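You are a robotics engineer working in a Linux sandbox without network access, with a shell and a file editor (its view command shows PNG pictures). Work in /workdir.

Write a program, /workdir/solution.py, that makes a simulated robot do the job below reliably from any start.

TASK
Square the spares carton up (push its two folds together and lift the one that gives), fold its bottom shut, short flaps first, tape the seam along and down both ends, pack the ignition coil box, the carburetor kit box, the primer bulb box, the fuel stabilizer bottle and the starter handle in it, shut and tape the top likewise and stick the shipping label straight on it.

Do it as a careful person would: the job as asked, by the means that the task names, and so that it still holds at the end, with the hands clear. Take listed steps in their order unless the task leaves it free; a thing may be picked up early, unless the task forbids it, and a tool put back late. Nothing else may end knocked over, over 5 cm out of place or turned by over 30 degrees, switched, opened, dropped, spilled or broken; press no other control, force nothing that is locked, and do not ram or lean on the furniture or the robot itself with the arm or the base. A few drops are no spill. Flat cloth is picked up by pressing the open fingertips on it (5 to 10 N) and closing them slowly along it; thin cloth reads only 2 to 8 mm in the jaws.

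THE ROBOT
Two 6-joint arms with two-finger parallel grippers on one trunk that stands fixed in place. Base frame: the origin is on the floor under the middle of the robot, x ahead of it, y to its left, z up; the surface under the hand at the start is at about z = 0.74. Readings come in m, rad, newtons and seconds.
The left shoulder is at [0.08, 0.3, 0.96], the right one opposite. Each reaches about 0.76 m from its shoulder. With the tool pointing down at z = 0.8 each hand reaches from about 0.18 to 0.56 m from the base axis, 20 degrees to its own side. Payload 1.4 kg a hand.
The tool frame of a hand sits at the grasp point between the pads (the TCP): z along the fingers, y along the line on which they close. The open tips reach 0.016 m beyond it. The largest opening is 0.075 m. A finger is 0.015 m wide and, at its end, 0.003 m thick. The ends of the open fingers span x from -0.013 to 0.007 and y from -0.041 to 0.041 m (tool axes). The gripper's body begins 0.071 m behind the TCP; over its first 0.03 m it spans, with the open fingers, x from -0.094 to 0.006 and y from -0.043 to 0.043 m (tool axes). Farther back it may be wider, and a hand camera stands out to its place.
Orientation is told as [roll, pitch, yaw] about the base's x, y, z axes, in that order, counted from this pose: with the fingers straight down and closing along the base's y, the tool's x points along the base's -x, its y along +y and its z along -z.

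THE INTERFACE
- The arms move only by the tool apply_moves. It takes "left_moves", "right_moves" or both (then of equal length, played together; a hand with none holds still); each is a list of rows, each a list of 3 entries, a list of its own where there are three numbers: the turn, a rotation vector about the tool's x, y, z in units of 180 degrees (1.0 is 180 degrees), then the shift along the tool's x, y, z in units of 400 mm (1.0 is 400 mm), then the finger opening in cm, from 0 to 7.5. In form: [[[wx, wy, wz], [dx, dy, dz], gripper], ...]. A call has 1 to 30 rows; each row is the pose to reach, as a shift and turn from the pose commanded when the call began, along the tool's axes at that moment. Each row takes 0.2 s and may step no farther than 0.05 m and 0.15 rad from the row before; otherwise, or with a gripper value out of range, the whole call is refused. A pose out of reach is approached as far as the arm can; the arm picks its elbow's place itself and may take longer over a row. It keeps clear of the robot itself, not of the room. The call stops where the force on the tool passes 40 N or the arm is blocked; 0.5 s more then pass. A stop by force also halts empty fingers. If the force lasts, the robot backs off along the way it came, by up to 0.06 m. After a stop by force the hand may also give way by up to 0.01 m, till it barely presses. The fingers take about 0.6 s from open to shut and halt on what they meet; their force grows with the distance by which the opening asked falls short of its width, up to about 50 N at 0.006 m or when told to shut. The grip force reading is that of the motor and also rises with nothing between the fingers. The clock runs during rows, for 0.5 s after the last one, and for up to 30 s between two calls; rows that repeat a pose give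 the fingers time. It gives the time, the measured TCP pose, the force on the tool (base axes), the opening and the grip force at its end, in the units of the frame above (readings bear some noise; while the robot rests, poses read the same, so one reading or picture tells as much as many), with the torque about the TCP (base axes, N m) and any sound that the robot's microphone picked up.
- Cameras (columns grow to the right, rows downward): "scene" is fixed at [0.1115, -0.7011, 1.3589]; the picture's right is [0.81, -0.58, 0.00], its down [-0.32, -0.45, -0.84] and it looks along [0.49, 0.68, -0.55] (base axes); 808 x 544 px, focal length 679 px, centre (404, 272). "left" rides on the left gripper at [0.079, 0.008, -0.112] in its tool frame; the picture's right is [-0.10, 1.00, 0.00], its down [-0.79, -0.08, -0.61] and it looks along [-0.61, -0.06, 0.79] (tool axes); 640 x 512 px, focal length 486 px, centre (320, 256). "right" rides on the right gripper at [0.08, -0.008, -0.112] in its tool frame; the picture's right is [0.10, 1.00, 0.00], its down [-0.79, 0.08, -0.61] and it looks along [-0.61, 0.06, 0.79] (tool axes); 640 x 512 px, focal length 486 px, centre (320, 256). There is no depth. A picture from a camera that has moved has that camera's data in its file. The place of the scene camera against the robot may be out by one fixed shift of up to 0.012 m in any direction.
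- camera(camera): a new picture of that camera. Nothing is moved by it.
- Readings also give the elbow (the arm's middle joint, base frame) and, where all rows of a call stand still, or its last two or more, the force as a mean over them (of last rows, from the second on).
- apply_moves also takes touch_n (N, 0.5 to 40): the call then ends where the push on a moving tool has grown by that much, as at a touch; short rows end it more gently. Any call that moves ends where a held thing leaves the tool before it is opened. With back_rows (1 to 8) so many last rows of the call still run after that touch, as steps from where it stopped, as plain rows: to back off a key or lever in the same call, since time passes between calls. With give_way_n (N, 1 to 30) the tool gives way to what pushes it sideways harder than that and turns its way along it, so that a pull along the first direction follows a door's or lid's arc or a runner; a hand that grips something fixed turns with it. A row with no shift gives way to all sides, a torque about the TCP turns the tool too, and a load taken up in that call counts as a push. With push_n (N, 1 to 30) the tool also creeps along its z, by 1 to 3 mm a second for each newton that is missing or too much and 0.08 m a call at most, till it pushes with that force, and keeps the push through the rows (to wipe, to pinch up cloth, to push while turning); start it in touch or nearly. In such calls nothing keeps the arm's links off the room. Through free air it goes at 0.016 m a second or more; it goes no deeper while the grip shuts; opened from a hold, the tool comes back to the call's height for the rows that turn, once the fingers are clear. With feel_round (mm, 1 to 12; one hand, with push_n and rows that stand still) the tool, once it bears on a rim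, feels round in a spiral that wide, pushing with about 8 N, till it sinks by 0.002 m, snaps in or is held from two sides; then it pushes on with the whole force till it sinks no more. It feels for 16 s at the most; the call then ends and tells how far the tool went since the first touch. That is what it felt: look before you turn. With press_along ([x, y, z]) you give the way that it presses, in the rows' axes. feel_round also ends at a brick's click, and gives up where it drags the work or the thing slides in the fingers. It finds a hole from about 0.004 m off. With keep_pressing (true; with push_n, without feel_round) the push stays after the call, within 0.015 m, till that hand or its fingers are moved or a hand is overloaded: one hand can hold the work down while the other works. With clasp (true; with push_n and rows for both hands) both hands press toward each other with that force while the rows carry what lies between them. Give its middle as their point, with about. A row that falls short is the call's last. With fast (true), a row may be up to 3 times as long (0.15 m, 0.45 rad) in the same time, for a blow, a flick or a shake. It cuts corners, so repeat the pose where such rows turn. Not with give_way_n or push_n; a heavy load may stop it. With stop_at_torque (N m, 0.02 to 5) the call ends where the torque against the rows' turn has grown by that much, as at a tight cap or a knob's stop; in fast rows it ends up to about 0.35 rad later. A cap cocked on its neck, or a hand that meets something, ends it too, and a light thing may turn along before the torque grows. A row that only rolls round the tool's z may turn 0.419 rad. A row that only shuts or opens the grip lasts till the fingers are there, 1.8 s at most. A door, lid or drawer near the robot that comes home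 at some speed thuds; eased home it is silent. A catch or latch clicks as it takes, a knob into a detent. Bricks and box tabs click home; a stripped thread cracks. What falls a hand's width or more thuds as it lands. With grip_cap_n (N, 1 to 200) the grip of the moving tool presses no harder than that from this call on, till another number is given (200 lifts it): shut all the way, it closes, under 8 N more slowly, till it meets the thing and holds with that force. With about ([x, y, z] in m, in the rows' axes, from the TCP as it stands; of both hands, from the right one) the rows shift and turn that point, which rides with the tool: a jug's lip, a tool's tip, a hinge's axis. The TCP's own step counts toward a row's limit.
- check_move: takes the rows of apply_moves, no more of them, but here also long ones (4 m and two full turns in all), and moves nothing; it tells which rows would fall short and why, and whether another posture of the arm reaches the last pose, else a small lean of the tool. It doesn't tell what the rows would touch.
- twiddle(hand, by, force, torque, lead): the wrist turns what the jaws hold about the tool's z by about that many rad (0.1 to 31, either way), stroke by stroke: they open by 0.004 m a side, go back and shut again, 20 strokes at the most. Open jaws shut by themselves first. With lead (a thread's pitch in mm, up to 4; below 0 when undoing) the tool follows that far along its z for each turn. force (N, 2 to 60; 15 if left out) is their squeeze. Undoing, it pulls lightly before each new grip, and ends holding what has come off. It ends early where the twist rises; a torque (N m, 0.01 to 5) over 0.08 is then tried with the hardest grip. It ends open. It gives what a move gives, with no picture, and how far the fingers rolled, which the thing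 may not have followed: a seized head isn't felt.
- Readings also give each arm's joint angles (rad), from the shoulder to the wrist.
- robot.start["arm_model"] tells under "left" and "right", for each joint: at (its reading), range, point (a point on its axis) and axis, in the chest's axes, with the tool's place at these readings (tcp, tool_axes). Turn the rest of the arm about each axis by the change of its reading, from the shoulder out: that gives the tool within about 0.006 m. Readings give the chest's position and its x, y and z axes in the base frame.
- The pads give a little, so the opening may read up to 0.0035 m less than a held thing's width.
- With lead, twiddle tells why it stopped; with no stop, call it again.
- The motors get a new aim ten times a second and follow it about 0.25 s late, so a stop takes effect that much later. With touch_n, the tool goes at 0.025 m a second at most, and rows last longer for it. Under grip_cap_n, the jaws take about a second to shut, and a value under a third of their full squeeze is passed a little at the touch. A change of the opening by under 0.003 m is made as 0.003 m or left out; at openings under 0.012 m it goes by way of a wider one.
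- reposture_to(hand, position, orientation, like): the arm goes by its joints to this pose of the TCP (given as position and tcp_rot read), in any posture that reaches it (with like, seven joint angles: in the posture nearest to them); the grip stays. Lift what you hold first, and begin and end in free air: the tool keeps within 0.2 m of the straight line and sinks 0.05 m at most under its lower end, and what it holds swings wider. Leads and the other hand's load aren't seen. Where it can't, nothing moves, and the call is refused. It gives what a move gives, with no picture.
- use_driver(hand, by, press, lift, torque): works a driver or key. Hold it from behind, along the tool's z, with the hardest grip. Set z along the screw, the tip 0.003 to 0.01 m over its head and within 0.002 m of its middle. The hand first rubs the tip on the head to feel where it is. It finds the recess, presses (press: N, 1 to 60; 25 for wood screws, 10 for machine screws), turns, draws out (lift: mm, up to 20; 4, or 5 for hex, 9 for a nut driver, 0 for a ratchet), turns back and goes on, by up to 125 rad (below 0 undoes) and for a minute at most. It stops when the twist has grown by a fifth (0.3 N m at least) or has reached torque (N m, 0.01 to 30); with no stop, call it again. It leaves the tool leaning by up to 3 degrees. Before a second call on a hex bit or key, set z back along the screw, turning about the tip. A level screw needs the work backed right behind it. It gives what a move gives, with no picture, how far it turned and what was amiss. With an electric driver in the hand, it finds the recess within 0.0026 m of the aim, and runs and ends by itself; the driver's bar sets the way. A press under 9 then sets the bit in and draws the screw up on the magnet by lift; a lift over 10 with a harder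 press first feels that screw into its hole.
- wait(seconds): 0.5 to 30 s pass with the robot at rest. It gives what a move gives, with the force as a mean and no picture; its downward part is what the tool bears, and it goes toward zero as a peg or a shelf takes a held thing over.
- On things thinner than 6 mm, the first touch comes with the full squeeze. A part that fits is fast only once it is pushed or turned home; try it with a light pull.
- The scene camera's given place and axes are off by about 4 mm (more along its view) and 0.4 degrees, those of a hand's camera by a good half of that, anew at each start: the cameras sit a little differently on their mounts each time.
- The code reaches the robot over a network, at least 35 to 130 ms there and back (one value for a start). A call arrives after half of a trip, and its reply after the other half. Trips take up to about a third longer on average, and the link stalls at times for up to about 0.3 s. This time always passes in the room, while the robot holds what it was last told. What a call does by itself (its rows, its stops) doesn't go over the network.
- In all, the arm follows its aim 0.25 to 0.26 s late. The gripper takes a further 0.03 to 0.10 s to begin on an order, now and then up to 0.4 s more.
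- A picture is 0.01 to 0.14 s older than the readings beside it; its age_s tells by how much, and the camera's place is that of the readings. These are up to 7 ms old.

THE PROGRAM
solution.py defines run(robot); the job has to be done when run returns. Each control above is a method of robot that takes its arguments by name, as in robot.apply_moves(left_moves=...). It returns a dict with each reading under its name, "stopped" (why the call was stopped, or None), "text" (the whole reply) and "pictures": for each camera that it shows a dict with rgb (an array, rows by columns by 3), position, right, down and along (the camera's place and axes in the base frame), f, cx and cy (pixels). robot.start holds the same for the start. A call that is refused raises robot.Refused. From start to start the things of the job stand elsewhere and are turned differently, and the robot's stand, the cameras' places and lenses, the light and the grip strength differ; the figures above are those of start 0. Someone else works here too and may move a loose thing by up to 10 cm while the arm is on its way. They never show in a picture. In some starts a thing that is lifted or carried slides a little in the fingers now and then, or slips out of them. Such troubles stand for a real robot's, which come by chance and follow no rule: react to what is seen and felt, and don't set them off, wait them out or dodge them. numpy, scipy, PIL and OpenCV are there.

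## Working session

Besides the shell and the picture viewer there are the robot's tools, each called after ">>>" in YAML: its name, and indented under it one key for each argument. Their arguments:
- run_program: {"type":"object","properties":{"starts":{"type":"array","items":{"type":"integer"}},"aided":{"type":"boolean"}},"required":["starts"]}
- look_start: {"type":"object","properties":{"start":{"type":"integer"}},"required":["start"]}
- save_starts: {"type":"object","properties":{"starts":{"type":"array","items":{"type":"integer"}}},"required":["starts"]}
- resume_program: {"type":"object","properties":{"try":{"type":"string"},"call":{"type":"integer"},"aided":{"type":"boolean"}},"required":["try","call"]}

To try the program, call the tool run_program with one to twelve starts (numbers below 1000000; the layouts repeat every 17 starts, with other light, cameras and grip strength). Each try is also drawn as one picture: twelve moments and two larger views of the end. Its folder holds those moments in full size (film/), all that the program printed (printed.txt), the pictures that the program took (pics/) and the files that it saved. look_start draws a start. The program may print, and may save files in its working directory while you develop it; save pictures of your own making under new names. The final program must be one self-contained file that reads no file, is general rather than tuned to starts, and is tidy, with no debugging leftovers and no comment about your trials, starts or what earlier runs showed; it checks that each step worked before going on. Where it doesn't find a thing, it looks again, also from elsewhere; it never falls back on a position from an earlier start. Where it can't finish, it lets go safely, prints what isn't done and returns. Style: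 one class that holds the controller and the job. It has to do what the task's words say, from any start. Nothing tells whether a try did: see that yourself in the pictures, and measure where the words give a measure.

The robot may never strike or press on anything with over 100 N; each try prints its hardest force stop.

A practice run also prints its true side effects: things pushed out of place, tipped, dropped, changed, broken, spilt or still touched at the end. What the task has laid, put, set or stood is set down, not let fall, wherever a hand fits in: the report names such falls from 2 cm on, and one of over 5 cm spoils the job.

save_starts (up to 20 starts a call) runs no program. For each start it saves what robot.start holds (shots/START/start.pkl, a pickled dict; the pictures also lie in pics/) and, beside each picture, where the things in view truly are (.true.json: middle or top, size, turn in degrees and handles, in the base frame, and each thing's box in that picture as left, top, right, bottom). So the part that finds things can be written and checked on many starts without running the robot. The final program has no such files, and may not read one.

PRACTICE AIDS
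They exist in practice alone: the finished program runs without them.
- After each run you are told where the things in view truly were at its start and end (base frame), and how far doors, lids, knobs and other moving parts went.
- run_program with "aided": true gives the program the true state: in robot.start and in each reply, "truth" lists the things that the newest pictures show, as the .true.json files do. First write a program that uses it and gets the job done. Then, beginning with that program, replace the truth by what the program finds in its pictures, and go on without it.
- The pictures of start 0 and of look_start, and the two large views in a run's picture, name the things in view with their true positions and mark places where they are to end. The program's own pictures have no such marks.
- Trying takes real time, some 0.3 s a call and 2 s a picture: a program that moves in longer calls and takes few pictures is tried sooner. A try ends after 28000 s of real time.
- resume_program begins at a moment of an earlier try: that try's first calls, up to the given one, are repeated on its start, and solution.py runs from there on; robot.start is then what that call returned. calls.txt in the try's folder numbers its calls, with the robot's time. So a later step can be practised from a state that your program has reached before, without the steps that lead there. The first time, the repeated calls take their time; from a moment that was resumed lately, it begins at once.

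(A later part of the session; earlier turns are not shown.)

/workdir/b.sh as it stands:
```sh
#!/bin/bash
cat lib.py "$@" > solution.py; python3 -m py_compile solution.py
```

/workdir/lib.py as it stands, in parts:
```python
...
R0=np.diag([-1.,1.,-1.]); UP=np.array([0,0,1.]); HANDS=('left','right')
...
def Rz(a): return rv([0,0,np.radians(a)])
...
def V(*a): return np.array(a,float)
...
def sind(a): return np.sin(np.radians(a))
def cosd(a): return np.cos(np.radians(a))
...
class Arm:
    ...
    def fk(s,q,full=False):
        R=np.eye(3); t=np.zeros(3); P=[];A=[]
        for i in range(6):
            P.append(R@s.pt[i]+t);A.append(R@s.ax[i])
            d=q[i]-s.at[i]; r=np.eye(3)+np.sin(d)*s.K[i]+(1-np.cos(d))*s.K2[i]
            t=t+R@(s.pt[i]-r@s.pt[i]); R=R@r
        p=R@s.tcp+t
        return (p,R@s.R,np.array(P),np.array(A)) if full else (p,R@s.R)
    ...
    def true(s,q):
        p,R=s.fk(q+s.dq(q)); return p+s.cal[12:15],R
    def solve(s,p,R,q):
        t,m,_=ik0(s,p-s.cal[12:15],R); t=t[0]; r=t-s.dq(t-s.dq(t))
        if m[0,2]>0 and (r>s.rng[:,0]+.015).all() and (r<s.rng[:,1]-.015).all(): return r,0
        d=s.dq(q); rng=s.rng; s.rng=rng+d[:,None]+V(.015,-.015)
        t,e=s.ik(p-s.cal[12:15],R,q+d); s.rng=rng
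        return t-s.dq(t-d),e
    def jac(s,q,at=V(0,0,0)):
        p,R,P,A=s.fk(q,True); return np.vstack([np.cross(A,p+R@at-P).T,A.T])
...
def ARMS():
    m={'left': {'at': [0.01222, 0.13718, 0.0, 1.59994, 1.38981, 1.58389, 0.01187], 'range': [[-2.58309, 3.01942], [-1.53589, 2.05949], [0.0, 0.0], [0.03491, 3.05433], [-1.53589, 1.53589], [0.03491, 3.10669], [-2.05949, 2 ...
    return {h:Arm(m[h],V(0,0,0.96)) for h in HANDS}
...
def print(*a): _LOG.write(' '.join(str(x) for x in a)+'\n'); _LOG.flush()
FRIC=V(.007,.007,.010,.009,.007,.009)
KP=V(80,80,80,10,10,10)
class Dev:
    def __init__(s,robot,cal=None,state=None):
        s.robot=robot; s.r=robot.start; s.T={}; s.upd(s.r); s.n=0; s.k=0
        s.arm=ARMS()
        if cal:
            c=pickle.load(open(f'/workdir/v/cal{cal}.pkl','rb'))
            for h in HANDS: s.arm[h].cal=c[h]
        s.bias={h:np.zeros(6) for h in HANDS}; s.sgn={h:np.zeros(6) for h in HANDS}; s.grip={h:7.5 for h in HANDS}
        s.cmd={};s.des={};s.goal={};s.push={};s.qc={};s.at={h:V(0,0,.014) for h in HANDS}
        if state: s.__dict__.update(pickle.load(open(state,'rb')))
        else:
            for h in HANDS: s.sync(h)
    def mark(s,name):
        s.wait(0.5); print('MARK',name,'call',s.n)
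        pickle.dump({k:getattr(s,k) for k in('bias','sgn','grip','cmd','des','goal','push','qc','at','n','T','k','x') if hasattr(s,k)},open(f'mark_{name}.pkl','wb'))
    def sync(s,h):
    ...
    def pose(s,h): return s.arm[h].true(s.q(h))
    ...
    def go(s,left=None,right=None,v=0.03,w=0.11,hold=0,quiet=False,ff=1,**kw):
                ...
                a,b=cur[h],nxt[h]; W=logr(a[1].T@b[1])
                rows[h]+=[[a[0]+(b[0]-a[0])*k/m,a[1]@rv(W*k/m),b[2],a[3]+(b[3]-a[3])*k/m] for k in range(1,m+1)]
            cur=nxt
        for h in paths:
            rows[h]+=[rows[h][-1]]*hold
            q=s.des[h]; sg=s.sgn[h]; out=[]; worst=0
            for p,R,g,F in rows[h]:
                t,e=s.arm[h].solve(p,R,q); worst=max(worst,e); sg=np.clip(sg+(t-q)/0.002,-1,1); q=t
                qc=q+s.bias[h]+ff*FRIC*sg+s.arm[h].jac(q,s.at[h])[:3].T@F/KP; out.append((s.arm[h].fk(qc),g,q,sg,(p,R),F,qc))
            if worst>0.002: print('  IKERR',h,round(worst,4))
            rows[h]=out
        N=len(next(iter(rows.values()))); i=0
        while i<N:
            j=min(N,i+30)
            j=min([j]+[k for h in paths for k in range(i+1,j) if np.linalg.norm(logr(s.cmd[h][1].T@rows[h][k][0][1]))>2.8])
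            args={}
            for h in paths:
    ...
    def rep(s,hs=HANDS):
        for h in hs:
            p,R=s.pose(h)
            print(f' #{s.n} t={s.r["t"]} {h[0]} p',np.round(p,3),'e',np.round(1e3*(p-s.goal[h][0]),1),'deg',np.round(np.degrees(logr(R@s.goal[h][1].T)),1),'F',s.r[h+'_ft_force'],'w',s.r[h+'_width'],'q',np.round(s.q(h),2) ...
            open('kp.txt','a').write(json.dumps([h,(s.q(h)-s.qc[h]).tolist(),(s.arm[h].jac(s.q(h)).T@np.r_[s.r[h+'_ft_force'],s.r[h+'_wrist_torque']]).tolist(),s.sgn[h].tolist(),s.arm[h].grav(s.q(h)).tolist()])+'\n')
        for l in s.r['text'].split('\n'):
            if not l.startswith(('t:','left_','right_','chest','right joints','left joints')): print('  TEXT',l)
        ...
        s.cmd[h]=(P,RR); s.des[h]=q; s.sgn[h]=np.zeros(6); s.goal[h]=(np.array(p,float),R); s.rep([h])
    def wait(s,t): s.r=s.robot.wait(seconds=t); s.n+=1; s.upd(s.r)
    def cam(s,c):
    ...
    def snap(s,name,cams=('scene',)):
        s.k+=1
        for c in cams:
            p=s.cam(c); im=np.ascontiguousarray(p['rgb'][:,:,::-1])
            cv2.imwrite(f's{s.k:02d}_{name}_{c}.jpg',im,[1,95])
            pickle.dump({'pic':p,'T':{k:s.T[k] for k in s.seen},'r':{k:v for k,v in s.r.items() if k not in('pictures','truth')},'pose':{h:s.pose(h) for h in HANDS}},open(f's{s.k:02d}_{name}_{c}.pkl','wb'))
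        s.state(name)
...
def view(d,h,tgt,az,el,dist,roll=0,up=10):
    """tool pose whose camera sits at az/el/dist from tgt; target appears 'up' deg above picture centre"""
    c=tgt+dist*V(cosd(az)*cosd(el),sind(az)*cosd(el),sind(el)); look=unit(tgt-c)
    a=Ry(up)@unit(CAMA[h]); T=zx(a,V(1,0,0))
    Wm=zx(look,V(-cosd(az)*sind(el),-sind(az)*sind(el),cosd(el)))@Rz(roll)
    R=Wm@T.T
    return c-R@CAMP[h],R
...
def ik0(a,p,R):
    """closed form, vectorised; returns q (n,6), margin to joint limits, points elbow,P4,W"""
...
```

```bash
cd /workdir && cat v/truth.txt | head -150; cat shots/3/pics/000_scene.true.json | head -c 5000
```

```text
0 L [0.327, 0.2984, 0.9992] R [0.2721, -0.0091, 0.9567] [0.017, 0.002, 0.007] chest [-0.0, -0.0001, 0.9601] cam [ 0.1115 -0.7011  1.3589] 678.6 486.4 486.4
     spares carton [0.35, 0.035, 0.742] [0.21, 0.096, 0.004] 2.0
     ignition coil box [0.581, 0.357, 0.758] [0.085, 0.052, 0.036] 4.0
     spares carton inside [0.352, -0.007, 0.818] [0.198, 0.138] 2.0
     carburetor kit box [0.346, 0.229, 0.752] [0.075, 0.048, 0.024] 122.0
     primer bulb box [0.476, 0.297, 0.756] [0.05, 0.04, 0.032] -134.0
     fuel stabilizer bottle [0.307, 0.458, 0.753] [0.088, 0.044, 0.026] 176.0
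     starter handle [0.248, 0.343, 0.75] [0.078, 0.044, 0.02] -90.0
     shipping label [0.534, -0.339, 0.815] [0.076, 0.114, 0.0] -63.0
     spares carton left wall [0.32, 0.034, 0.748] [0.395, 0.037, 0.749] 2.0
     spares carton back wall [0.5, 0.041, 0.751] [0.605, 0.045, 0.749] 178.0
1 L [0.223, 0.5076, 1.0211] R [0.2732, -0.0311, 0.983] [-0.002, -0.014, 0.007] chest [0.0, -0.0001, 0.9601] cam [-0.2852  1.5908  1.361 ] 747.3 486.4 486.4
     spares carton [0.492, 0.053, 0.742] [0.21, 0.096, 0.004] -87.0
     ignition coil box [0.669, 0.385, 0.758] [0.085, 0.052, 0.036] 84.0
     spares carton inside [0.45, 0.051, 0.818] [0.198, 0.138] -87.0
     carburetor kit box [0.417, 0.221, 0.752] [0.075, 0.048, 0.024] -174.0
     primer bulb box [0.468, 0.463, 0.756] [0.05, 0.04, 0.032] -85.0
     fuel stabilizer bottle [0.589, 0.227, 0.753] [0.088, 0.044, 0.026] -103.0
     starter handle [0.314, 0.172, 0.75] [0.078, 0.044, 0.02] 57.0
     shipping label [0.553, -0.463, 0.815] [0.076, 0.114, 0.0] -62.0
     spares carton back wall [0.498, -0.097, 0.751] [0.503, -0.202, 0.749] 178.0
     spares carton left wall [0.49, 0.083, 0.748] [0.494, 0.008, 0.749] 2.0
     red tape gun [0.353, -0.379, 0.769] [0.307, 0.125, 0.058] 91.0
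2 L [0.3093, 0.2487, 0.9556] R [0.27, -0.0533, 0.9563] [0.004, -0.014, 0.004] chest [0.0, 0.0002, 0.9601] cam [ 0.1278 -0.6431  1.4775] 663.7 486.4 486.4
     spares carton [0.368, 0.031, 0.742] [0.21, 0.096, 0.004] -119.0
     ignition coil box [0.365, 0.322, 0.758] [0.085, 0.052, 0.036] -30.0
     spares carton inside [0.332, 0.051, 0.818] [0.198, 0.138] -119.0
     carburetor kit box [0.228, 0.222, 0.752] [0.075, 0.048, 0.024] -22.0
     primer bulb box [0.412, 0.462, 0.756] [0.05, 0.04, 0.032] -153.0
     fuel stabilizer bottle [0.477, 0.223, 0.753] [0.088, 0.044, 0.026] -10.0
     starter handle [0.542, 0.325, 0.75] [0.078, 0.044, 0.02] 123.0
     shipping label [0.432, -0.372, 0.815] [0.076, 0.114, 0.0] -101.0
     spares carton back wall [0.295, -0.1, 0.751] [0.243, -0.191, 0.749] 178.0
     spares carton right wall [0.28, -0.126, 0.744] [0.317, -0.061, 0.743] 2.0
3 L [0.2777, 0.3293, 1.0291] R [0.2717, 0.0083, 0.9571] [0.021, 0.002, 0.007] chest [-0.0002, 0.0001, 0.9599] cam [-0.2006 -1.1592  1.9075] 747.3 486.4 486.4
     spares carton [0.357, 0.124, 0.742] [0.21, 0.096, 0.004] -76.0
     ignition coil box [0.568, 0.298, 0.758] [0.085, 0.052, 0.036] -24.0
     spares carton inside [0.316, 0.114, 0.818] [0.198, 0.138] -76.0
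     carburetor kit box [0.275, 0.443, 0.752] [0.075, 0.048, 0.024] 23.0
     primer bulb box [0.443, 0.494, 0.756] [0.05, 0.04, 0.032] -74.0
     fuel stabilizer bottle [0.397, 0.355, 0.753] [0.088, 0.044, 0.026] -61.0
     starter handle [0.289, 0.322, 0.75] [0.078, 0.044, 0.02] -93.0
     shipping label [0.549, -0.338, 0.815] [0.076, 0.114, 0.0] -63.0
     spares carton back wall [0.392, -0.022, 0.751] [0.417, -0.124, 0.749] 178.0
     spares carton right wall [0.399, -0.052, 0.744] [0.382, 0.021, 0.743] 2.0
     spares carton left wall [0.35, 0.153, 0.748] [0.368, 0.08, 0.749] 2.0
4 L [0.3428, 0.1998, 0.9552] R [0.3242, -0.0888, 0.9562] [0.0, -0.017, 0.007] chest [0.0001, 0.0001, 0.9598] cam [ 0.0351 -1.081   1.6748] 718.0 486.4 486.4
     spares carton [0.443, -0.014, 0.742] [0.21, 0.096, 0.004] -71.0
     ignition coil box [0.669, 0.243, 0.758] [0.085, 0.052, 0.036] 135.0
     spares carton inside [0.403, -0.028, 0.818] [0.198, 0.138] -71.0
     carburetor kit box [0.671, 0.404, 0.752] [0.075, 0.048, 0.024] -152.0
     primer bulb box [0.454, 0.275, 0.756] [0.05, 0.04, 0.032] -168.0
     fuel stabilizer bottle [0.295, 0.397, 0.753] [0.088, 0.044, 0.026] -147.0
     starter handle [0.269, 0.21, 0.75] [0.078, 0.044, 0.02] 7.0
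     shipping label [0.495, -0.359, 0.815] [0.076, 0.114, 0.0] -100.0
     spares carton left wall [0.433, 0.014, 0.748] [0.457, -0.057, 0.749] 2.0
     spares carton back wall [0.491, -0.156, 0.751] [0.525, -0.255, 0.749] 178.0
5 L [0.329, 0.218, 1.0005] R [0.3559, -0.4815, 0.9546] [-0.024, -0.007, -0.004] chest [0.0, -0.0001, 0.96] cam [-0.0785  1.1582  1.2517] 747.3 486.4 486.4
     spares carton [0.417, 0.001, 0.742] [0.21, 0.096, 0.004] -97.0
     ignition coil box [0.59, 0.006, 0.758] [0.085, 0.052, 0.036] 93.0
     spares carton inside [0.375, 0.007, 0.818] [0.198, 0.138] -97.0
     carburetor kit box [0.467, 0.41, 0.752] [0.075, 0.048, 0.024] 36.0
     primer bulb box [0.552, 0.189, 0.756] [0.05, 0.04, 0.032] -59.0
     fuel stabilizer bottle [0.445, 0.216, 0.753] [0.088, 0.044, 0.026] -170.0
     starter handle [0.311, 0.275, 0.75] [0.078, 0.044, 0.02] 52.0
     shipping label [0.534, -0.302, 0.815] [0.076, 0.114, 0.0] -93.0
     red tape gun [0.347, -0.401, 0.769] [0.307, 0.125, 0.058] 79.0
     label feeder [0.56, -0.303, 0.777] [0.12, 0.118, 0.075] -93.0
     spares carton left wall [0.421, 0.031, 0.748] [0.411, -0.043, 0.749] 2.0
     spares carton right wall [0.394, -0.177, 0.744] [0.404, -0.103, 0.743] 2.0
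6 L [0.3202, 0.3469, 1.0316] R [0.273, -0.0026, 0.9571] [0.019, -0.002, 0.003] chest [0.0001, -0.0002, 0.9601] cam [-0.328   1.5852  1.4249] 747.3 486.4 486.4
     ignition coil box [0.446, 0.341, 0.758] [0.085, 0.052, 0.036] -116.0
     spares carton inside [0.281, 0.025, 0.818] [0.198, 0.138] -25.0
     carburetor kit box [0.558, 0.472, 0.752] [0.075, 0.048, 0.024] 178.0
     primer bulb box [0.427, 0.484, 0.756] [0.05, 0.04, 0.032] -119.0
     fuel stabilizer bottle [0.583, 0.268, 0.753] [0.088, 0.044, 0.026] -17.0
     starter handle [0.315, 0.428, 0.75] [0.078, 0.044, 0.02] 33.0
     shipping label [0.441, -0.318, 0.815] [0.076, 0.114, 0.0] -112.0
     spares carton left wall [0.271, 0.076, 0.748] [0.339, 0.044, 0.749] 2.0
     spares carton back wall [0.435, 0.0, 0.751] [0.53, -0.044, 0.749] 178.0
7 L [0.2693, 0.2921, 1.0294] R [0.2716, -0.0239, 0.9564] [0.01, -0.002, 0.005] chest [0.0001, -0.0, 0.9601] cam [0.0284 1.0159 0.8748] 563.4 486.4 486.4
     spares carton [0.425, 0.12, 0.742] [0.21, 0.096, 0.004] -67.0
     ignition coil box [0.522, 0.35, 0.758] [0.085, 0.052, 0.036] -41.0
     spares carton inside [0.387, 0.103, 0.818] [0.198, 0.138] -67.0
     carburetor kit box [0.628, 0.495, 0.752] [0.075, 0.048, 0.024] -71.0
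     primer bulb box [0.259, 0.448, 0.756] [0.05, 0.04, 0.032] -3.0
     fuel stabilizer bottle [0.606, 0.164, 0.753] [0.088, 0.044, 0.026] 30.0
     starter handle [0.284, 0.272, 0.75] [0.078, 0.044, 0.02] 120.0
     shipping label [0.538, -0.285, 0.815] [0.076, 0.114, 0.0] -128.0
     spares carton back wall [0.484, -0.018, 0.751] [0.524, -0.115, 0.749] 178.0
     spares carton left wall [0.414, 0.147, 0.748] [0.443, 0.078, 0.749] 2.0
     red tape gun [0.336, -0.32, 0.769] [0.307, 0.125, 0.058] 102.0
8 L [0.3554, 0.1796, 0.956] R [0.2508, -0.104, 1.0166] [0.021, -0.002, 0.005] chest [-0.0001, -0.0, 0.9601] cam [ 0.2727 -0.8211  1.3792] 548.9 486.4 486.4
     spares carton [0.469, -0.048, 0.742] [0.21, 0.096, 0.004] -111.0
     ignition coil box [0.662, 0.144, 0.758] [0.085, 0.052, 0.036] 93.0
     spares carton inside [0.43, -0.033, 0.818] [0.198, 0.138] -111.0
     carburetor kit box [0.543, 0.235, 0.752] [0.075, 0.048, 0.024] 86.0
     primer bulb box [0.407, 0.41, 0.756] [0.05, 0.04, 0.032] -54.0
     fuel stabilizer bottle [0.487, 0.134, 0.753] [0.088, 0.044, 0.026] 164.0
     starter handle [0.415, 0.257, 0.75] [0.078, 0.044, 0.02] -47.0
     shipping label [0.525, -0.432, 0.815] [0.076, 0.114, 0.0] -67.0
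     spares carton left wall [0.48, -0.02, 0.748] [0.453, -0.09, 0.749] 2.0
     spares carton back wall [0.416, -0.188, 0.751] [0.378, -0.286, 0.749] 178.0
     spares carton right wall [0.405, -0.216, 0.744] [0.432, -0.146, 0.743] 2.0
9 L [0.1979, 0.5227, 1.0113] R [0.2724, -0.0036, 0.9569] [0.016, 0.0, 0.005] chest [0.0002, -0.0001, 0.96] cam [0.1884 0.999  1.3654] 665.8 486.4 486.4
     spares carton [0.494, 0.106, 0.742] [0.21, 0.096, 0.004] -120.0
     ignition coil box [0.692, 0.196, 0.758] [0.085, 0.052, 0.036] -58.0
     spares carton inside [0.457, 0.127, 0.818] [0.198, 0.138] -120.0
     carburetor kit box [0.557, 0.508, 0.752] [0.075, 0.048, 0.024] 56.0
     primer bulb box [0.731, 0.374, 0.756] [0.05, 0.04, 0.032] -136.0
     fuel stabilizer bottle [0.702, 0.518, 0.753] [0.088, 0.044, 0.026] 102.0
     starter handle [0.552, 0.4, 0.75] [0.078, 0.044, 0.02] -60.0
     shipping label [0.657, -0.282, 0.815] [0.076, 0.114, 0.0] -77.0
     spares carton back wall [0.418, -0.024, 0.751] [0.365, -0.115, 0.749] 178.0
     spares carton left wall [0.509, 0.132, 0.748] [0.471, 0.067, 0.749] 2.0
10 L [0.2291, 0.5065, 0.9788] R [0.2692, -0.054, 0.956] [0.0, -0.012, 0.003] chest [-0.0001, -0.0002, 0.96] cam [-0.1203 -1.4365  1.7616] 747.3 486.4 486.4
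     spares carton [0.324, 0.02, 0.742] [0.21, 0.096, 0.004] -77.0
     ignition coil box [0.505, 0.271, 0.758] [0.085, 0.052, 0.036] -173.0
     spares carton inside [0.283, 0.01, 0.818] [0.198, 0.138] -77.0
     carburetor kit box [0.61, 0.449, 0.752] [0.075, 0.048, 0.024] 174.0
     primer bulb box [0.407, 0.209, 0.756] [0.05, 0.04, 0.032] -81.0
     fuel stabilizer bottle [0.523, 0.159, 0.753] [0.088, 0.044, 0.026] -35.0
     starter handle [0.384, 0.299, 0.75] [0.078, 0.044, 0.02] -179.0
     shipping label [0.56, -0.419, 0.815] [0.076, 0.114, 0.0] -53.0
     spares carton back wall [0.357, -0.127, 0.751] [0.38, -0.229, 0.749] 178.0
     spares carton left wall [0.317, 0.049, 0.748] [0.334, -0.024, 0.749] 2.0
     spares carton right wall [0.364, -0.156, 0.744] [0.347, -0.083, 0.743] 2.0
11 L [0.293, 0.5616, 0.9565] R [0.3219, -0.0934, 0.9572] [0.025, -0.016, 0.002] chest [0.0001, 0.0001, 0.96] cam [-0.1327 -0.97    2.1441] 747.3 486.4 486.4
     spares carton [0.357, -0.042, 0.742] [0.21, 0.096, 0.004] -72.0
     ignition coil box [0.557, 0.406, 0.758] [0.085, 0.052, 0.036] -121.0
     spares carton inside [0.317, -0.055, 0.818] [0.198, 0.138] -72.0
     carburetor kit box [0.366, 0.366, 0.752] [0.075, 0.048, 0.024] -43.0
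     primer bulb box [0.461, 0.345, 0.756] [0.05, 0.04, 0.032] -63.0
     fuel stabilizer bottle [0.518, 0.221, 0.753] [0.088, 0.044, 0.026] 12.0
     starter handle [0.29, 0.228, 0.75] [0.078, 0.044, 0.02] 21.0
     shipping label [0.597, -0.465, 0.815] [0.076, 0.114, 0.0] -95.0
     spares carton left wall [0.348, -0.014, 0.748] [0.371, -0.085, 0.749] 2.0
     spares carton back wall [0.403, -0.185, 0.751] [0.435, -0.285, 0.749] 178.0
12 L [0.291, 0.2697, 0.9553] R [0.3069, -0.3776, 0.952] [-0.014, 0.014, -0.005] chest [-0.0001, 0.0001, 0.96] cam [-0.3155  0.9742  1.2485] 747.3 486.4 486.4
     spares carton [0.388, 0.091, 0.742] [0.21, 0.096, 0.004] -84.0
     ignition coil box [0.239, 0.435, 0.758] [0.085, 0.052, 0.036] -26.0
     spares carton inside [0.346, 0.087, 0.818] [0.198, 0.138] -84.0
     carburetor kit box [0.579, 0.285, 0.752] [0.075, 0.048, 0.024] -11.0
     primer bulb box [0.475, 0.264, 0.756] [0.05, 0.04, 0.032] 150.0
     fuel stabilizer bottle [0.408, 0.419, 0.753] [0.088, 0.044, 0.026] 40.0
     starter handle [0.287, 0.279, 0.75] [0.078, 0.044, 0.02] -57.0
     shipping label [0.423, -0.383, 0.815] [0.076, 0.114, 0.0] -61.0
     red tape gun [0.248, -0.333, 0.769] [0.307, 0.125, 0.058] 94.0
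     label feeder [0.445, -0.371, 0.777] [0.12, 0.118, 0.075] -61.0
     spares carton left wall [0.384, 0.121, 0.748] [0.393, 0.047, 0.749] 2.0
{"time_s": 0.0, "things": [{"name": "spares carton", "centre": [0.357, 0.124, 0.742], "size": [0.21, 0.096, 0.004], "yaw": -76.0, "tilt": 0, "foot_top_z": [0.74, 0.743]}, {"name": "ignition coil box", "centre": [0.568, 0.298, 0.758], "size": [0.085, 0.052, 0.036], "yaw": -24.0, "tilt": 0, "foot_top_z": [0.74, 0.776], "box": [321, 245, 355, 269]}, {"name": "spares carton inside", "top": [0.316, 0.114, 0.818], "size": [0.198, 0.138], "yaw": -76.0}, {"name": "carburetor kit box", "centre": [0.275, 0.443, 0.752], "size": [0.075, 0.048, 0.024], "yaw": 23.0, "tilt": 0, "foot_top_z": [0.74, 0.764], "box": [194, 257, 222, 283]}, {"name": "primer bulb box", "centre": [0.443, 0.494, 0.756], "size": [0.05, 0.04, 0.032], "yaw": -74.0, "tilt": 0, "foot_top_z": [0.74, 0.772], "box": [251, 239, 262, 246]}, {"name": "fuel stabilizer bottle", "centre": [0.397, 0.355, 0.753], "size": [0.088, 0.044, 0.026], "yaw": -61.0, "tilt": 0, "foot_top_z": [0.74, 0.766]}, {"name": "starter handle", "centre": [0.289, 0.322, 0.75], "size": [0.078, 0.044, 0.02], "yaw": -93.0, "tilt": 0, "foot_top_z": [0.74, 0.76]}, {"name": "shipping label", "centre": [0.549, -0.338, 0.815], "size": [0.076, 0.114, 0.0], "yaw": -63.0, "tilt": 0, "foot_top_z": [0.814, 0.816], "box": [456, 363, 513, 411]}, {"name": "spares carton back bottom flap", "centre": [0.308, -0.042, 0.751], "handles": [[0.287, -0.082, 0.751]], "moves": "turns", "axis": [0.23, -0.97, 0.0], "pivot": [0.345, -0.033, 0.751], "now": 0.0, "shut_open": [90.0, 0.0], "box": [270, 343, 357, 405]}, {"name": "spares carton right bottom flap", "centre": [0.319, -0.071, 0.744], "handles": [[0.284, -0.054, 0.744]], "moves":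 "turns", "axis": [-0.23, 0.97, -0.03], "pivot": [0.356, -0.062, 0.744], "now": -0.0, "shut_open": [90.0, 0.0], "box": [289, 374, 358, 405]}, {"name": "spares carton front bottom flap", "centre": [0.273, 0.103, 0.742], "handles": [[0.236, 0.129, 0.742]], "moves": "turns", "axis": [-0.23, 0.97, 0.0], "pivot": [0.31, 0.112, 0.742], "now": 0.0, "shut_open": [90.0, 0.0], "box": [229, 332, 293, 374]}, {"name": "spares carton back wall", "centre": [0.392, -0.022, 0.751], "moves": "turns", "axis": [-0.97, -0.23, 0.0], "pivot": [0.417, -0.124, 0.749], "now": 178.0, "shut_open": [90.0, 0.0], "box": [294, 322, 390, 387]}, {"name": "spares carton left bottom flap", "centre": [0.27, 0.134, 0.748], "handles": [[0.247, 0.103, 0.749]], "moves": "turns", "axis": [0.23, -0.97, 0.03], "pivot": [0.307, 0.142, 0.748], "now": 0.0, "shut_open": [90.0, 0.0], "box": [230, 324, 295, 358]}, {"name": "spares carton right wall", "centre": [0.399, -0.052, 0.744], "moves": "turns", "axis": [-0.97, -0.23, 0.0], "pivot": [0.382, 0.021, 0.743], "now": 2.0, "shut_open": [90.0, 0.0], "box": [359, 365, 389, 387]}, {"name": "spares carton left wall", "centre": [0.35, 0.153, 0.748], "moves": "turns", "axis": [-0.97, -0.23, 0.0], "pivot": [0.368, 0.08, 0.749], "now": 2.0, "shut_open": [90.0, 0.0], "box": [269, 298, 324, 341]}, {"name": "spares carton back top flap", "centre": [0.476, -0.002, 0.751], "handles": [[0.505, 0.005, 0.751]], "moves": "turns", "axis": [-0.23, 0.97, 0.0], "pivot": [0.439, -0.011, 0.751], "now": 0.0, "shut_open": [90.0, 0.0], "box": [326, 308, 411, 362]}]}
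```

View /workdir/start0/pics/000_scene.png

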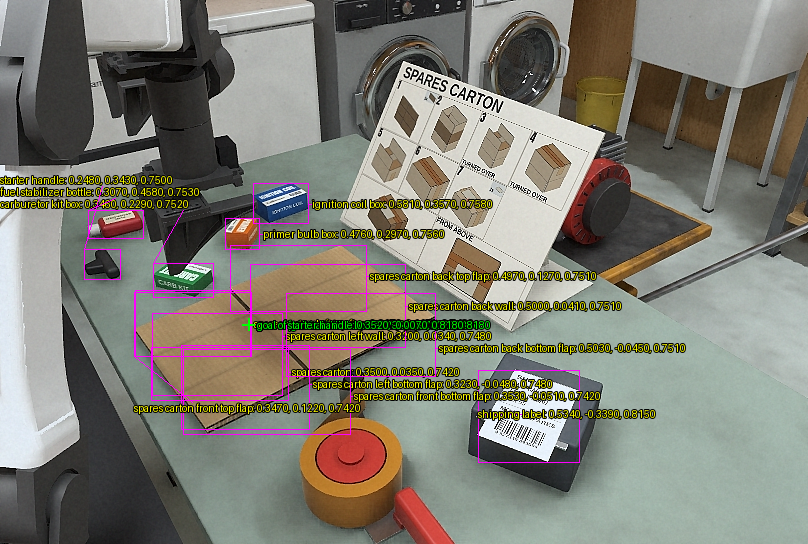

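```bash
cd /workdir && ls runs; ls runs/013*/ runs/014*/ | head -60; ls v; cat t4.py; cat mont.py
```

```text
002_start3
003_start0
004_start3
005_start14
006_start14
006_start3
007_start3
008_start3
009_start3
010_start3
011_start3
012_start3
013_start3
014_start3
015_start3
016_start3
017_start3
018_start3
runs/013_start3/:
calls.txt
film
film.png
kp.txt
log.txt
mark_set.pkl
pics
printed.txt
s11_a97_right.jpg
s11_a97_right.pkl
s12_b97_right.jpg
s12_b97_right.pkl
s13_a120_right.jpg
s13_a120_right.pkl
s14_r110_right.jpg
s14_r110_right.pkl
s15_r100_right.jpg
s15_r100_right.pkl
s16_r90_right.jpg
s16_r90_right.pkl
s17_r80_right.jpg
s17_r80_right.pkl
s18_r70_right.jpg
s18_r70_right.pkl
s19_rel_scene.jpg
s19_rel_scene.pkl
s20_again_right.jpg
s20_again_right.pkl
s21_a140_right.jpg
s21_a140_right.pkl
s22_r130_right.jpg
s22_r130_right.pkl
s23_r120_right.jpg
s23_r120_right.pkl
s24_r110_right.jpg
s24_r110_right.pkl
s25_r100_right.jpg
s25_r100_right.pkl
s26_r90_right.jpg
s26_r90_right.pkl
s27_rel_scene.jpg
s27_rel_scene.pkl
s28_gun_right.jpg
s28_gun_right.pkl
solution.py

runs/014_start3/:
calls.txt
film
film.png
kp.txt
log.txt
pics
printed.txt
s01_g180_85_right.jpg
s01_g180_85_right.pkl
s02_g180_55_right.jpg
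s02_g180_55_right.pkl
s03_g90_35_right.jpg
a.png
b.png
c.png
cal14.pkl
cal3.pkl
d.png
obs14.pkl
obs3.pkl
truth.txt
from lib import *
import glob
from geo import proj
from mont import mont
o=V(0.403,-0.347,0.74); G=Rz(92)
def orth(p,z,x0,x1,y0,y1,res):
    xs=np.arange(x0,x1,res); ys=np.arange(y1,y0,-res)
    X=np.stack(np.broadcast_arrays(xs[None,:],ys[:,None],z),-1).reshape(-1,3)@G.T+o
    uv=(proj(p,X)-0.5).reshape(len(ys),len(xs),2).astype('f4')
    im=cv2.remap(np.ascontiguousarray(p['rgb'][:,:,::-1]),uv[...,0],uv[...,1],cv2.INTER_CUBIC); im=(255*(im/255)**0.6).astype('u1')
    for x in np.arange(-.2,.2,.01):
        c=int((x-x0)/res); cv2.line(im,(c,0),(c,6),(255,255,0),1); cv2.putText(im,'%d'%round(x*100),(c,18),0,.4,(0,0,0),1)
        r=int((y1-x)/res); cv2.line(im,(0,r),(6,r),(255,255,0),1); cv2.putText(im,'%d'%round(x*100),(8,r+4),0,.4,(0,0,0),1)
        for y in np.arange(-.2,.2,.01): cv2.circle(im,(c,int((y1-y)/res)),1,(255,255,0),-1)
    return im
P=[pickle.load(open(f,'rb'))['pic'] for f in sorted(glob.glob('runs/014_start3/s*.pkl'))]
mont([orth(P[i],0.055,0.07,0.18,-0.08,0.03,0.0002) for i in(1,2,3)]+[orth(P[0],0.055,-0.04,0.18,-0.11,0.11,0.0004),orth(P[4],0.042,-0.18,0.04,-0.11,0.11,0.0004),orth(P[5],0.042,-0.18,0.04,-0.11,0.11,0.0004)],'v/a.png',3)
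import sys,cv2,numpy as np
def mont(files,out,cols=3,scale=1.0,labels=None):
    ims=[cv2.imread(f) if isinstance(f,str) else f for f in files]
    h=max(i.shape[0] for i in ims); w=max(i.shape[1] for i in ims)
    rows=(len(ims)+cols-1)//cols
    M=np.zeros((rows*h,cols*w,3),np.uint8)
    for k,i in enumerate(ims):
        i=i.copy()
        lab=labels[k] if labels else (files[k][-28:] if isinstance(files[k],str) else str(k))
        cv2.putText(i,lab,(5,20),0,0.6,(0,255,255),2)
        M[k//cols*h:k//cols*h+i.shape[0],k%cols*w:k%cols*w+i.shape[1]]=i
    if scale!=1: M=cv2.resize(M,None,fx=scale,fy=scale,interpolation=cv2.INTER_AREA if scale<1 else cv2.INTER_CUBIC)
    cv2.imwrite(out,M)
if __name__=='__main__':
    mont(sys.argv[4:],sys.argv[1],int(sys.argv[2]),float(sys.argv[3]))
```

```bash
cd /workdir && python3 mont.py v/a.png 3 0.9 runs/014_start3/s*.jpg; ls runs/014_start3/*.jpg; ls runs/002_start3 runs/004_start3 | head -50
```

```text
runs/014_start3/s01_g180_85_right.jpg
runs/014_start3/s02_g180_55_right.jpg
runs/014_start3/s03_g90_35_right.jpg
runs/014_start3/s04_g135_35_right.jpg
runs/014_start3/s05_g180_50_right.jpg
runs/014_start3/s06_g-90_50_right.jpg
runs/002_start3:
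calls.txt
film
film.png
pics
printed.txt
solution.py

runs/004_start3:
calls.txt
film
film.png
pics
printed.txt
s01_pre_left.jpg
s01_pre_left.pkl
s01_pre_right.jpg
s01_pre_right.pkl
s01_pre_scene.jpg
s01_pre_scene.pkl
s02_touch_left.jpg
s02_touch_left.pkl
s02_touch_right.jpg
s02_touch_right.pkl
s02_touch_scene.jpg
s02_touch_scene.pkl
s03_push_right.jpg
s03_push_right.pkl
s03_push_scene.jpg
s03_push_scene.pkl
s04_th12_scene.jpg
s04_th12_scene.pkl
s05_th30_scene.jpg
s05_th30_scene.pkl
s06_th60_scene.jpg
s06_th60_scene.pkl
s07_th90_scene.jpg
s07_th90_scene.pkl
s08_back_scene.jpg
s08_back_scene.pkl
solution.py
```

View /workdir/v/a.png

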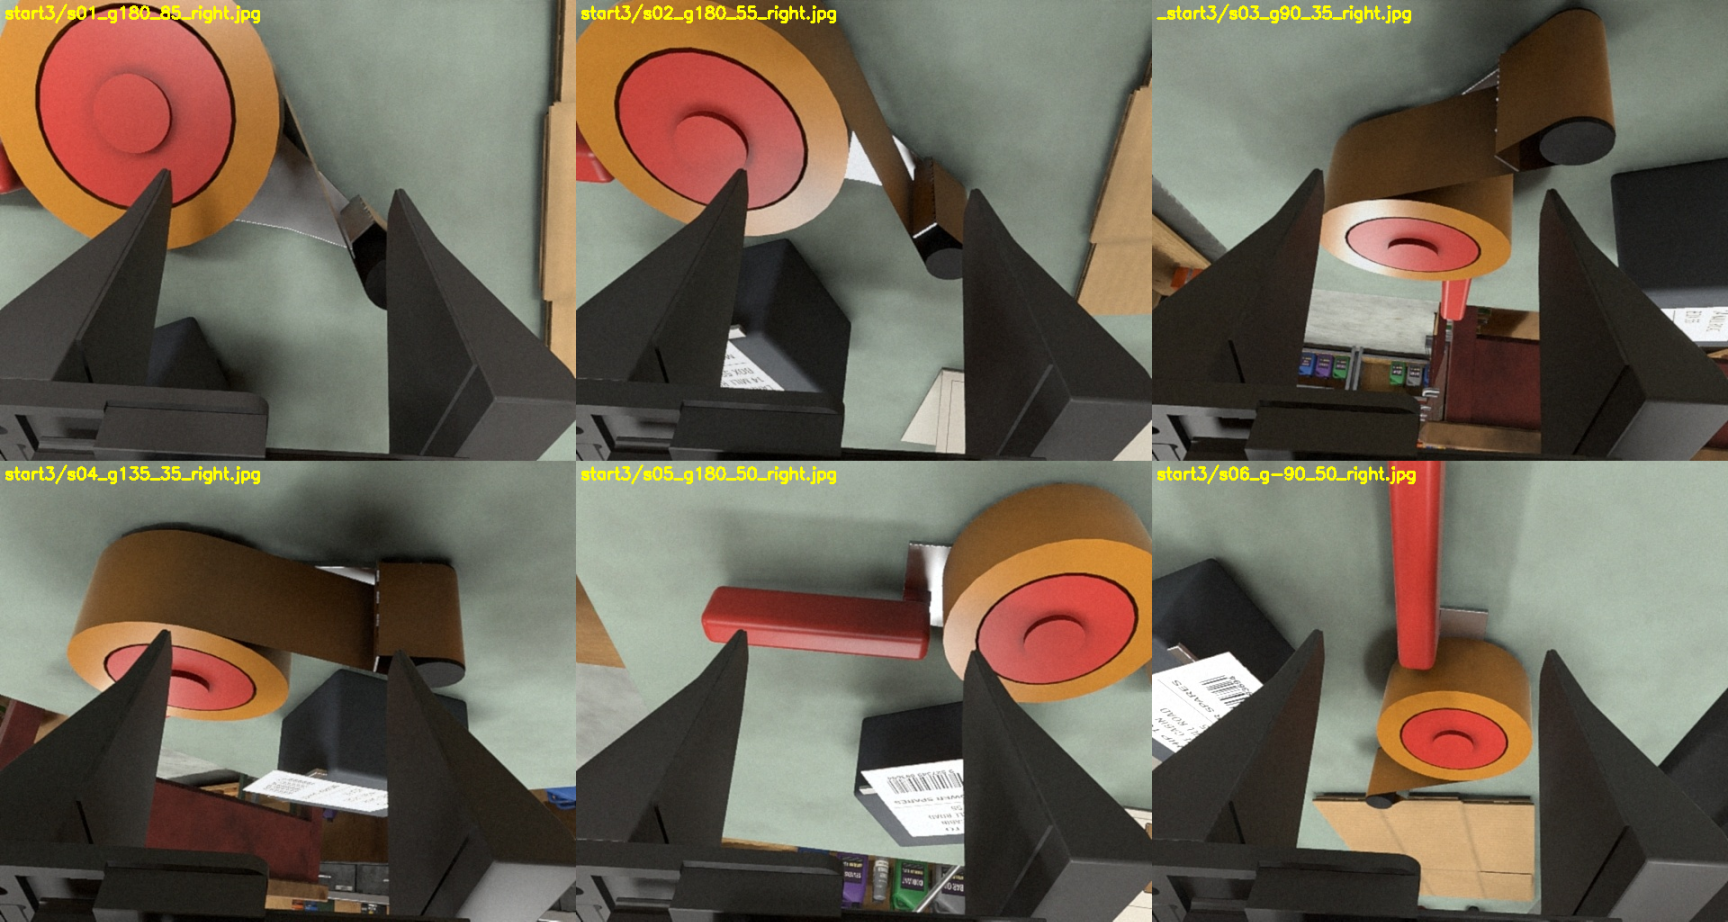

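```bash
cd /workdir && python3 - <<'E'
s=open('lib.py').read()
s=s.replace("qc=q+s.bias[h]+ff*FRIC*sg+s.arm[h].jac(q,s.at[h])[:3].T@F/KP;","qc=q+s.bias[h]+ff*FRIC*sg+(s.arm[h].jac(q,s.at[h])[:3].T@F+s.arm[h].jac(q,s.load[h][1])[2]*s.load[h][0])/KP;")
s=s.replace("s.cmd={};s.des={}","s.load={h:(0,V(0,0,0)) for h in HANDS};s.cmd={};s.des={}")
s=s.replace("'qc','at','n'","'qc','at','load','n'")
s=s.replace("    def wait(s,t):","""    def jpath(s,h,p,R,g=None):
        q,e=s.arm[h].solve(p,R,s.des[h]); n=int(np.abs(q-s.des[h]).max()/0.07)+1
        return [(*s.arm[h].true(s.des[h]+(q-s.des[h])*k/n),g) for k in range(1,n+1)]
    def wait(s,t):""")
s=s.replace("'F',s.r[h+'_ft_force'],","'F',s.r[h+'_ft_force'],'T',s.r[h+'_wrist_torque'],")
s+='''
ROLLER=V(.1425,-.048,.031); GRIP=V(-.04,-.0185,.023); RG=np.diag([1.,-1,-1])
def gun(c,t,gam,F=0*UP):
    """tool pose with the roller centre at c, travel t (horizontal), gun leaning gam"""
    gx=-UP*cosd(gam)+t*sind(gam); gy=-t*cosd(gam)-UP*sind(gam); G=np.c_[gx,gy,np.cross(gx,gy)]
    return (c+G@(GRIP-ROLLER),G@RG,0,F)
def roller(d):
    p,R=d.pose('right'); return p+R@RG.T@(ROLLER-GRIP)
'''
open('lib.py','w').write(s)
E
cat > e10.py <<'E'
def run(robot):
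    d=Dev(robot,3)
    o=V(.403,-.347,.74); G=Rz(92); p=o+G@GRIP; R=G@RG
    d.go(right=[(V(.3,-.2,.98),R0),(p+.1*UP,R,4.5)],left=(V(.33,.25,.9),R0,0),v=.045,hold=2)
    d.go(right=(p,R),v=.015,hold=2); d.snap('pre',['right'])
    d.go(right=(p,R,0),hold=5)
    d.go(right=(p+.03*UP,R),v=.006,hold=3); d.snap('lift',['right','scene'])
    d.go(right=(p+.2*UP,R),v=.02,hold=3); d.snap('lift2',['right','scene']); print(d.T.get('red tape gun'))
    d.go(right=(p+.15*UP,R),v=.02,hold=3)
    d.go(right=(p+.2*UP,R),v=.02,hold=3)
    t=-X; k=gun(V(.46,0,.86),t,0)
    d.go(right=d.jpath('right',*k[:2]),hold=3); d.snap('upright',['right','scene']); print(d.T.get('red tape gun'))
    pv,Rv=view(d,'left',V(.44,0,.85),100,20,.3,180,0); print(pv,ik0(d.arm['left'],pv,Rv)[:2])
    d.mark('gun')
E
python3 - <<'E'
from lib import *
A=ARMS()
o=V(.403,-.347,.74); G=Rz(92); p=o+G@GRIP; R=G@RG
q0=ik0(A['right'],p+.2*UP,R); print(q0[:2])
k=gun(V(.46,0,.86),-X,0); q1=ik0(A['right'],*k[:2]); print(k,q1[:2])
for f in np.linspace(0,1,11):
    p,R=A['right'].fk(q0[0][0]*(1-f)+q1[0][0]*f); print(p,p+R@RG.T@(ROLLER-GRIP),p+R@RG.T@(V(-.153,-.018,.03)-GRIP))
for x in(.58,.5,.42,.34):
  for z in (.76,.85,.93):
    for g in (20,-20,-55): k=gun(V(x,0,z),-X,g); q=ik0(A['right'],*k[:2]); print(x,z,g,np.round(q[0][0],2),round(q[1].min(),2))
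E
```

```text
(array([[-0.3435,  0.4501,  1.3386,  1.353 ,  1.5708,  1.1926]]), array([[2.2396, 1.6094, 1.3037, 0.1829, 1.5359, 0.8669]]))
(array([0.4895, 0.008 , 1.0425]), array([[ 0., -1.,  0.],
       [ 0.,  0.,  1.],
       [-1.,  0.,  0.]]), 0, array([0., 0., 0.])) (array([[ 0.3185,  0.5082,  1.7279, -0.6653,  0.3187,  0.    ]]), array([[2.7009, 1.5513, 1.3264, 0.8706, 0.2837, 2.0595]]))
[ 0.4229 -0.3863  0.963 ] [ 0.446  -0.2029  0.971 ] [ 0.4263 -0.4993  0.97  ]
[ 0.465  -0.3538  0.9568] [ 0.4495 -0.1704  0.9766] [ 0.4894 -0.4643  0.9597]
[ 0.5012 -0.3168  0.9564] [ 0.4439 -0.1421  0.9777] [ 0.5474 -0.4201  0.9611]
[ 0.5301 -0.2762  0.9609] [ 0.4328 -0.1192  0.9725] [ 0.5959 -0.3675  0.9735]
[ 0.5505 -0.2331  0.9694] [ 0.4204 -0.1018  0.9606] [ 0.631  -0.3084  0.9953]
[ 0.5619 -0.1887  0.9806] [ 0.4109 -0.0887  0.9427] [ 0.6496 -0.2457  1.0241]
[ 0.5641 -0.1444  0.9936] [ 0.4075 -0.0778  0.9209] [ 0.6499 -0.1828  1.0566]
[ 0.5574 -0.1013  1.0072] [ 0.4119 -0.0661  0.8983] [ 0.6319 -0.1236  1.0894]
[ 0.5421 -0.0609  1.0204] [ 0.4239 -0.0507  0.8784] [ 0.5971 -0.0715  1.1188]
[ 0.5191 -0.0241  1.0325] [ 0.4412 -0.0291  0.8647] [ 0.5483 -0.0293  1.1417]
[0.4895 0.008  1.0425] [0.46 0.   0.86] [0.49   0.001  1.1555]
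0.58 0.76 20 [ 0.22  1.57  0.24 -0.24  0.22  0.35] -0.74
0.58 0.76 -20 [ 0.29  0.84  1.62 -0.89  0.29 -0.35] 0.26
0.58 0.76 -55 [ 0.38  0.79  2.2  -1.41  0.38 -0.96] 0.12
0.58 0.85 20 [ 0.22  1.4   0.24 -0.07  0.22  0.35] -0.93
0.58 0.85 -20 [ 0.29  0.67  1.53 -0.62  0.29 -0.35] 0.26
0.58 0.85 -55 [ 0.38  0.47  2.2  -1.1   0.38 -0.96] 0.35
0.58 0.93 20 [0.22 1.26 0.24 0.07 0.22 0.35] -1.41
0.58 0.93 -20 [ 0.29  0.59  1.33 -0.35  0.29 -0.35] 0.26
0.58 0.93 -55 [ 0.38  0.26  2.09 -0.78  0.38 -0.96] 0.35
0.5 0.76 20 [ 0.25  1.15  1.1  -0.67  0.25  0.35] 0.22
0.5 0.76 -20 [ 0.35  0.63  2.04 -1.09  0.35 -0.35] 0.31
0.5 0.76 -55 [ 0.48  0.7   2.52 -1.64  0.48 -0.96] -0.1
0.5 0.85 20 [ 0.25  1.    1.01 -0.44  0.25  0.35] 0.22
0.5 0.85 -20 [ 0.35  0.41  1.94 -0.78  0.35 -0.35] 0.31
0.5 0.85 -55 [ 0.48  0.28  2.52 -1.22  0.48 -0.96] 0.31
0.5 0.93 20 [ 0.25  0.97  0.74 -0.14  0.25  0.35] 0.22
0.5 0.93 -20 [ 0.35  0.29  1.76 -0.48  0.35 -0.35] 0.31
0.5 0.93 -55 [ 0.48  0.01  2.39 -0.83  0.48 -0.96] 0.45
0.42 0.76 20 [ 0.3   0.88  1.66 -0.96  0.3   0.35] 0.26
0.42 0.76 -20 [ 0.43  0.45  2.38 -1.26  0.43 -0.35] 0.28
0.42 0.76 -55 [ 0.64  0.68  2.79 -1.9   0.64 -0.96] -0.36
0.42 0.85 20 [ 0.3   0.68  1.59 -0.7   0.3   0.35] 0.26
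0.42 0.85 -20 [ 0.43  0.16  2.27 -0.86  0.43 -0.35] 0.39
0.42 0.85 -55 [ 0.64  0.07  2.79 -1.29  0.64 -0.96] 0.24
0.42 0.93 20 [ 0.3   0.58  1.42 -0.43  0.3   0.35] 0.26
0.42 0.93 -20 [ 0.43  0.02  2.08 -0.53  0.43 -0.35] 0.39
0.42 0.93 -55 [ 0.64 -0.28  2.63 -0.78  0.64 -0.96] 0.43
0.34 0.76 20 [ 0.35  0.68  2.06 -1.17  0.35  0.35] 0.32
0.34 0.76 -20 [ 0.55  0.28  2.68 -1.39  0.55 -0.35] 0.14
0.34 0.76 -55 [ 0.9   0.8   3.   -2.23  0.9  -0.96] -0.69
0.34 0.85 20 [ 0.35  0.43  2.   -0.86  0.35  0.35] 0.32
0.34 0.85 -20 [ 0.55 -0.1   2.55 -0.88  0.55 -0.35] 0.51
0.34 0.85 -55 [ 0.9  -0.17  3.01 -1.27  0.9  -0.96] 0.05
0.34 0.93 20 [ 0.35  0.3   1.84 -0.56  0.35  0.35] 0.32
0.34 0.93 -20 [ 0.55 -0.26  2.32 -0.49  0.55 -0.35] 0.52
0.34 0.93 -55 [ 0.9  -0.59  2.79 -0.63  0.9  -0.96] 0.27
```

```bash
cd /workdir && ./b.sh e10.py
```

```text
(no output)
```

>>> run_program:
  starts: [3]
  aided: true

```text
start 3: the program ran to its end; ended at 30 s after 17 calls; force stops 0; side effects: spares gun is still touched; picture: runs/019_start3/film.png
truly, at the start (base frame, m): spares carton middle [0.357, 0.124, 0.742], turned -76.0 degrees; ignition coil box middle [0.568, 0.298, 0.758], turned -24.0 degrees; spares carton inside top [0.316, 0.114, 0.818], turned -76.0 degrees; carburetor kit box middle [0.275, 0.443, 0.752], turned 23.0 degrees; primer bulb box middle [0.443, 0.494, 0.756], turned -74.0 degrees; fuel stabilizer bottle middle [0.397, 0.355, 0.753], turned -61.0 degrees; starter handle middle [0.289, 0.322, 0.75], turned -93.0 degrees; shipping label middle [0.549, -0.338, 0.815], turned -63.0 degrees; spares carton back bottom flap middle [0.308, -0.042, 0.751], turned to 0.0 degrees (shut 90.0, open 0.0); spares carton right bottom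 flap middle [0.319, -0.071, 0.744], turned to -0.0 degrees (shut 90.0, open 0.0); spares carton front bottom flap middle [0.273, 0.103, 0.742], turned to 0.0 degrees (shut 90.0, open 0.0); spares carton back wall middle [0.392, -0.022, 0.751], turned to 178.0 degrees (shut 90.0, open 0.0); spares carton left bottom flap middle [0.27, 0.134, 0.748], turned to 0.0 degrees (shut 90.0, open 0.0); spares carton right wall middle [0.399, -0.052, 0.744], turned to 2.0 degrees (shut 90.0, open 0.0); spares carton left wall middle [0.35, 0.153, 0.748], turned to 2.0 degrees (shut 90.0, open 0.0); spares carton back top flap middle [0.476, -0.002, 0.751], turned to 0.0 degrees (shut 90.0, open 0.0)
truly, at the end (base frame, m): spares carton middle [0.357, 0.124, 0.742], turned -76.0 degrees; ignition coil box middle [0.568, 0.298, 0.758], turned -24.0 degrees; spares carton inside top [0.316, 0.114, 0.818], turned -76.0 degrees; carburetor kit box middle [0.275, 0.443, 0.752], turned 23.0 degrees; primer bulb box middle [0.443, 0.494, 0.756], turned -74.0 degrees; fuel stabilizer bottle middle [0.397, 0.355, 0.753], turned -61.0 degrees; starter handle middle [0.289, 0.322, 0.75], turned -93.0 degrees; shipping label middle [0.549, -0.338, 0.815], turned -63.0 degrees; red tape gun middle [0.496, 0.004, 0.977], turned -151.0 degrees; spares carton left wall middle [0.35, 0.153, 0.748], turned to 2.0 degrees (shut 90.0, open 0.0); spares carton left top flap middle [0.43, 0.172, 0.748], turned to 0.0 degrees (shut 90.0, open 0.0); spares carton left bottom flap middle [0.27, 0.134, 0.748], turned to 0.0 degrees (shut 90.0, open 0.0); spares carton front top flap middle [0.441, 0.144, 0.742], turned to 0.0 degrees (shut 90.0, open 0.0); spares carton front bottom flap middle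 [0.273, 0.103, 0.742], turned to 0.0 degrees (shut 90.0, open 0.0); spares carton back top flap middle [0.476, -0.002, 0.751], turned to 0.0 degrees (shut 90.0, open 0.0); spares carton right top flap middle [0.479, -0.032, 0.744], turned to -0.0 degrees (shut 90.0, open 0.0)
truly, parts that move: spares carton back bottom flap turns from 90 (shut) to 0 (open) degrees: 0 at the start, 0 to 0 on the way, 0 at the end; spares carton right bottom flap turns from 90 (shut) to 0 (open) degrees: -0 at the start, -0 to -0 on the way, -0 at the end; spares carton front bottom flap turns from 90 (shut) to 0 (open) degrees: 0 at the start, 0 to 0 on the way, 0 at the end; spares carton back wall turns from 90 (shut) to 0 (open) degrees: 178 at the start, 178 to 178 on the way, 178 at the end; spares carton left bottom flap turns from 90 (shut) to 0 (open) degrees: 0 at the start, 0 to 0 on the way, 0 at the end; spares carton right wall turns from 90 (shut) to 0 (open) degrees: 2 at the start, 2 to 2 on the way, 2 at the end; spares carton left wall turns from 90 (shut) to 0 (open) degrees: 2 at the start, 2 to 2 on the way, 2 at the end; spares carton back top flap turns from 90 (shut) to 0 (open) degrees: 0 at the start, 0 to 0 on the way, 0 at the end
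```

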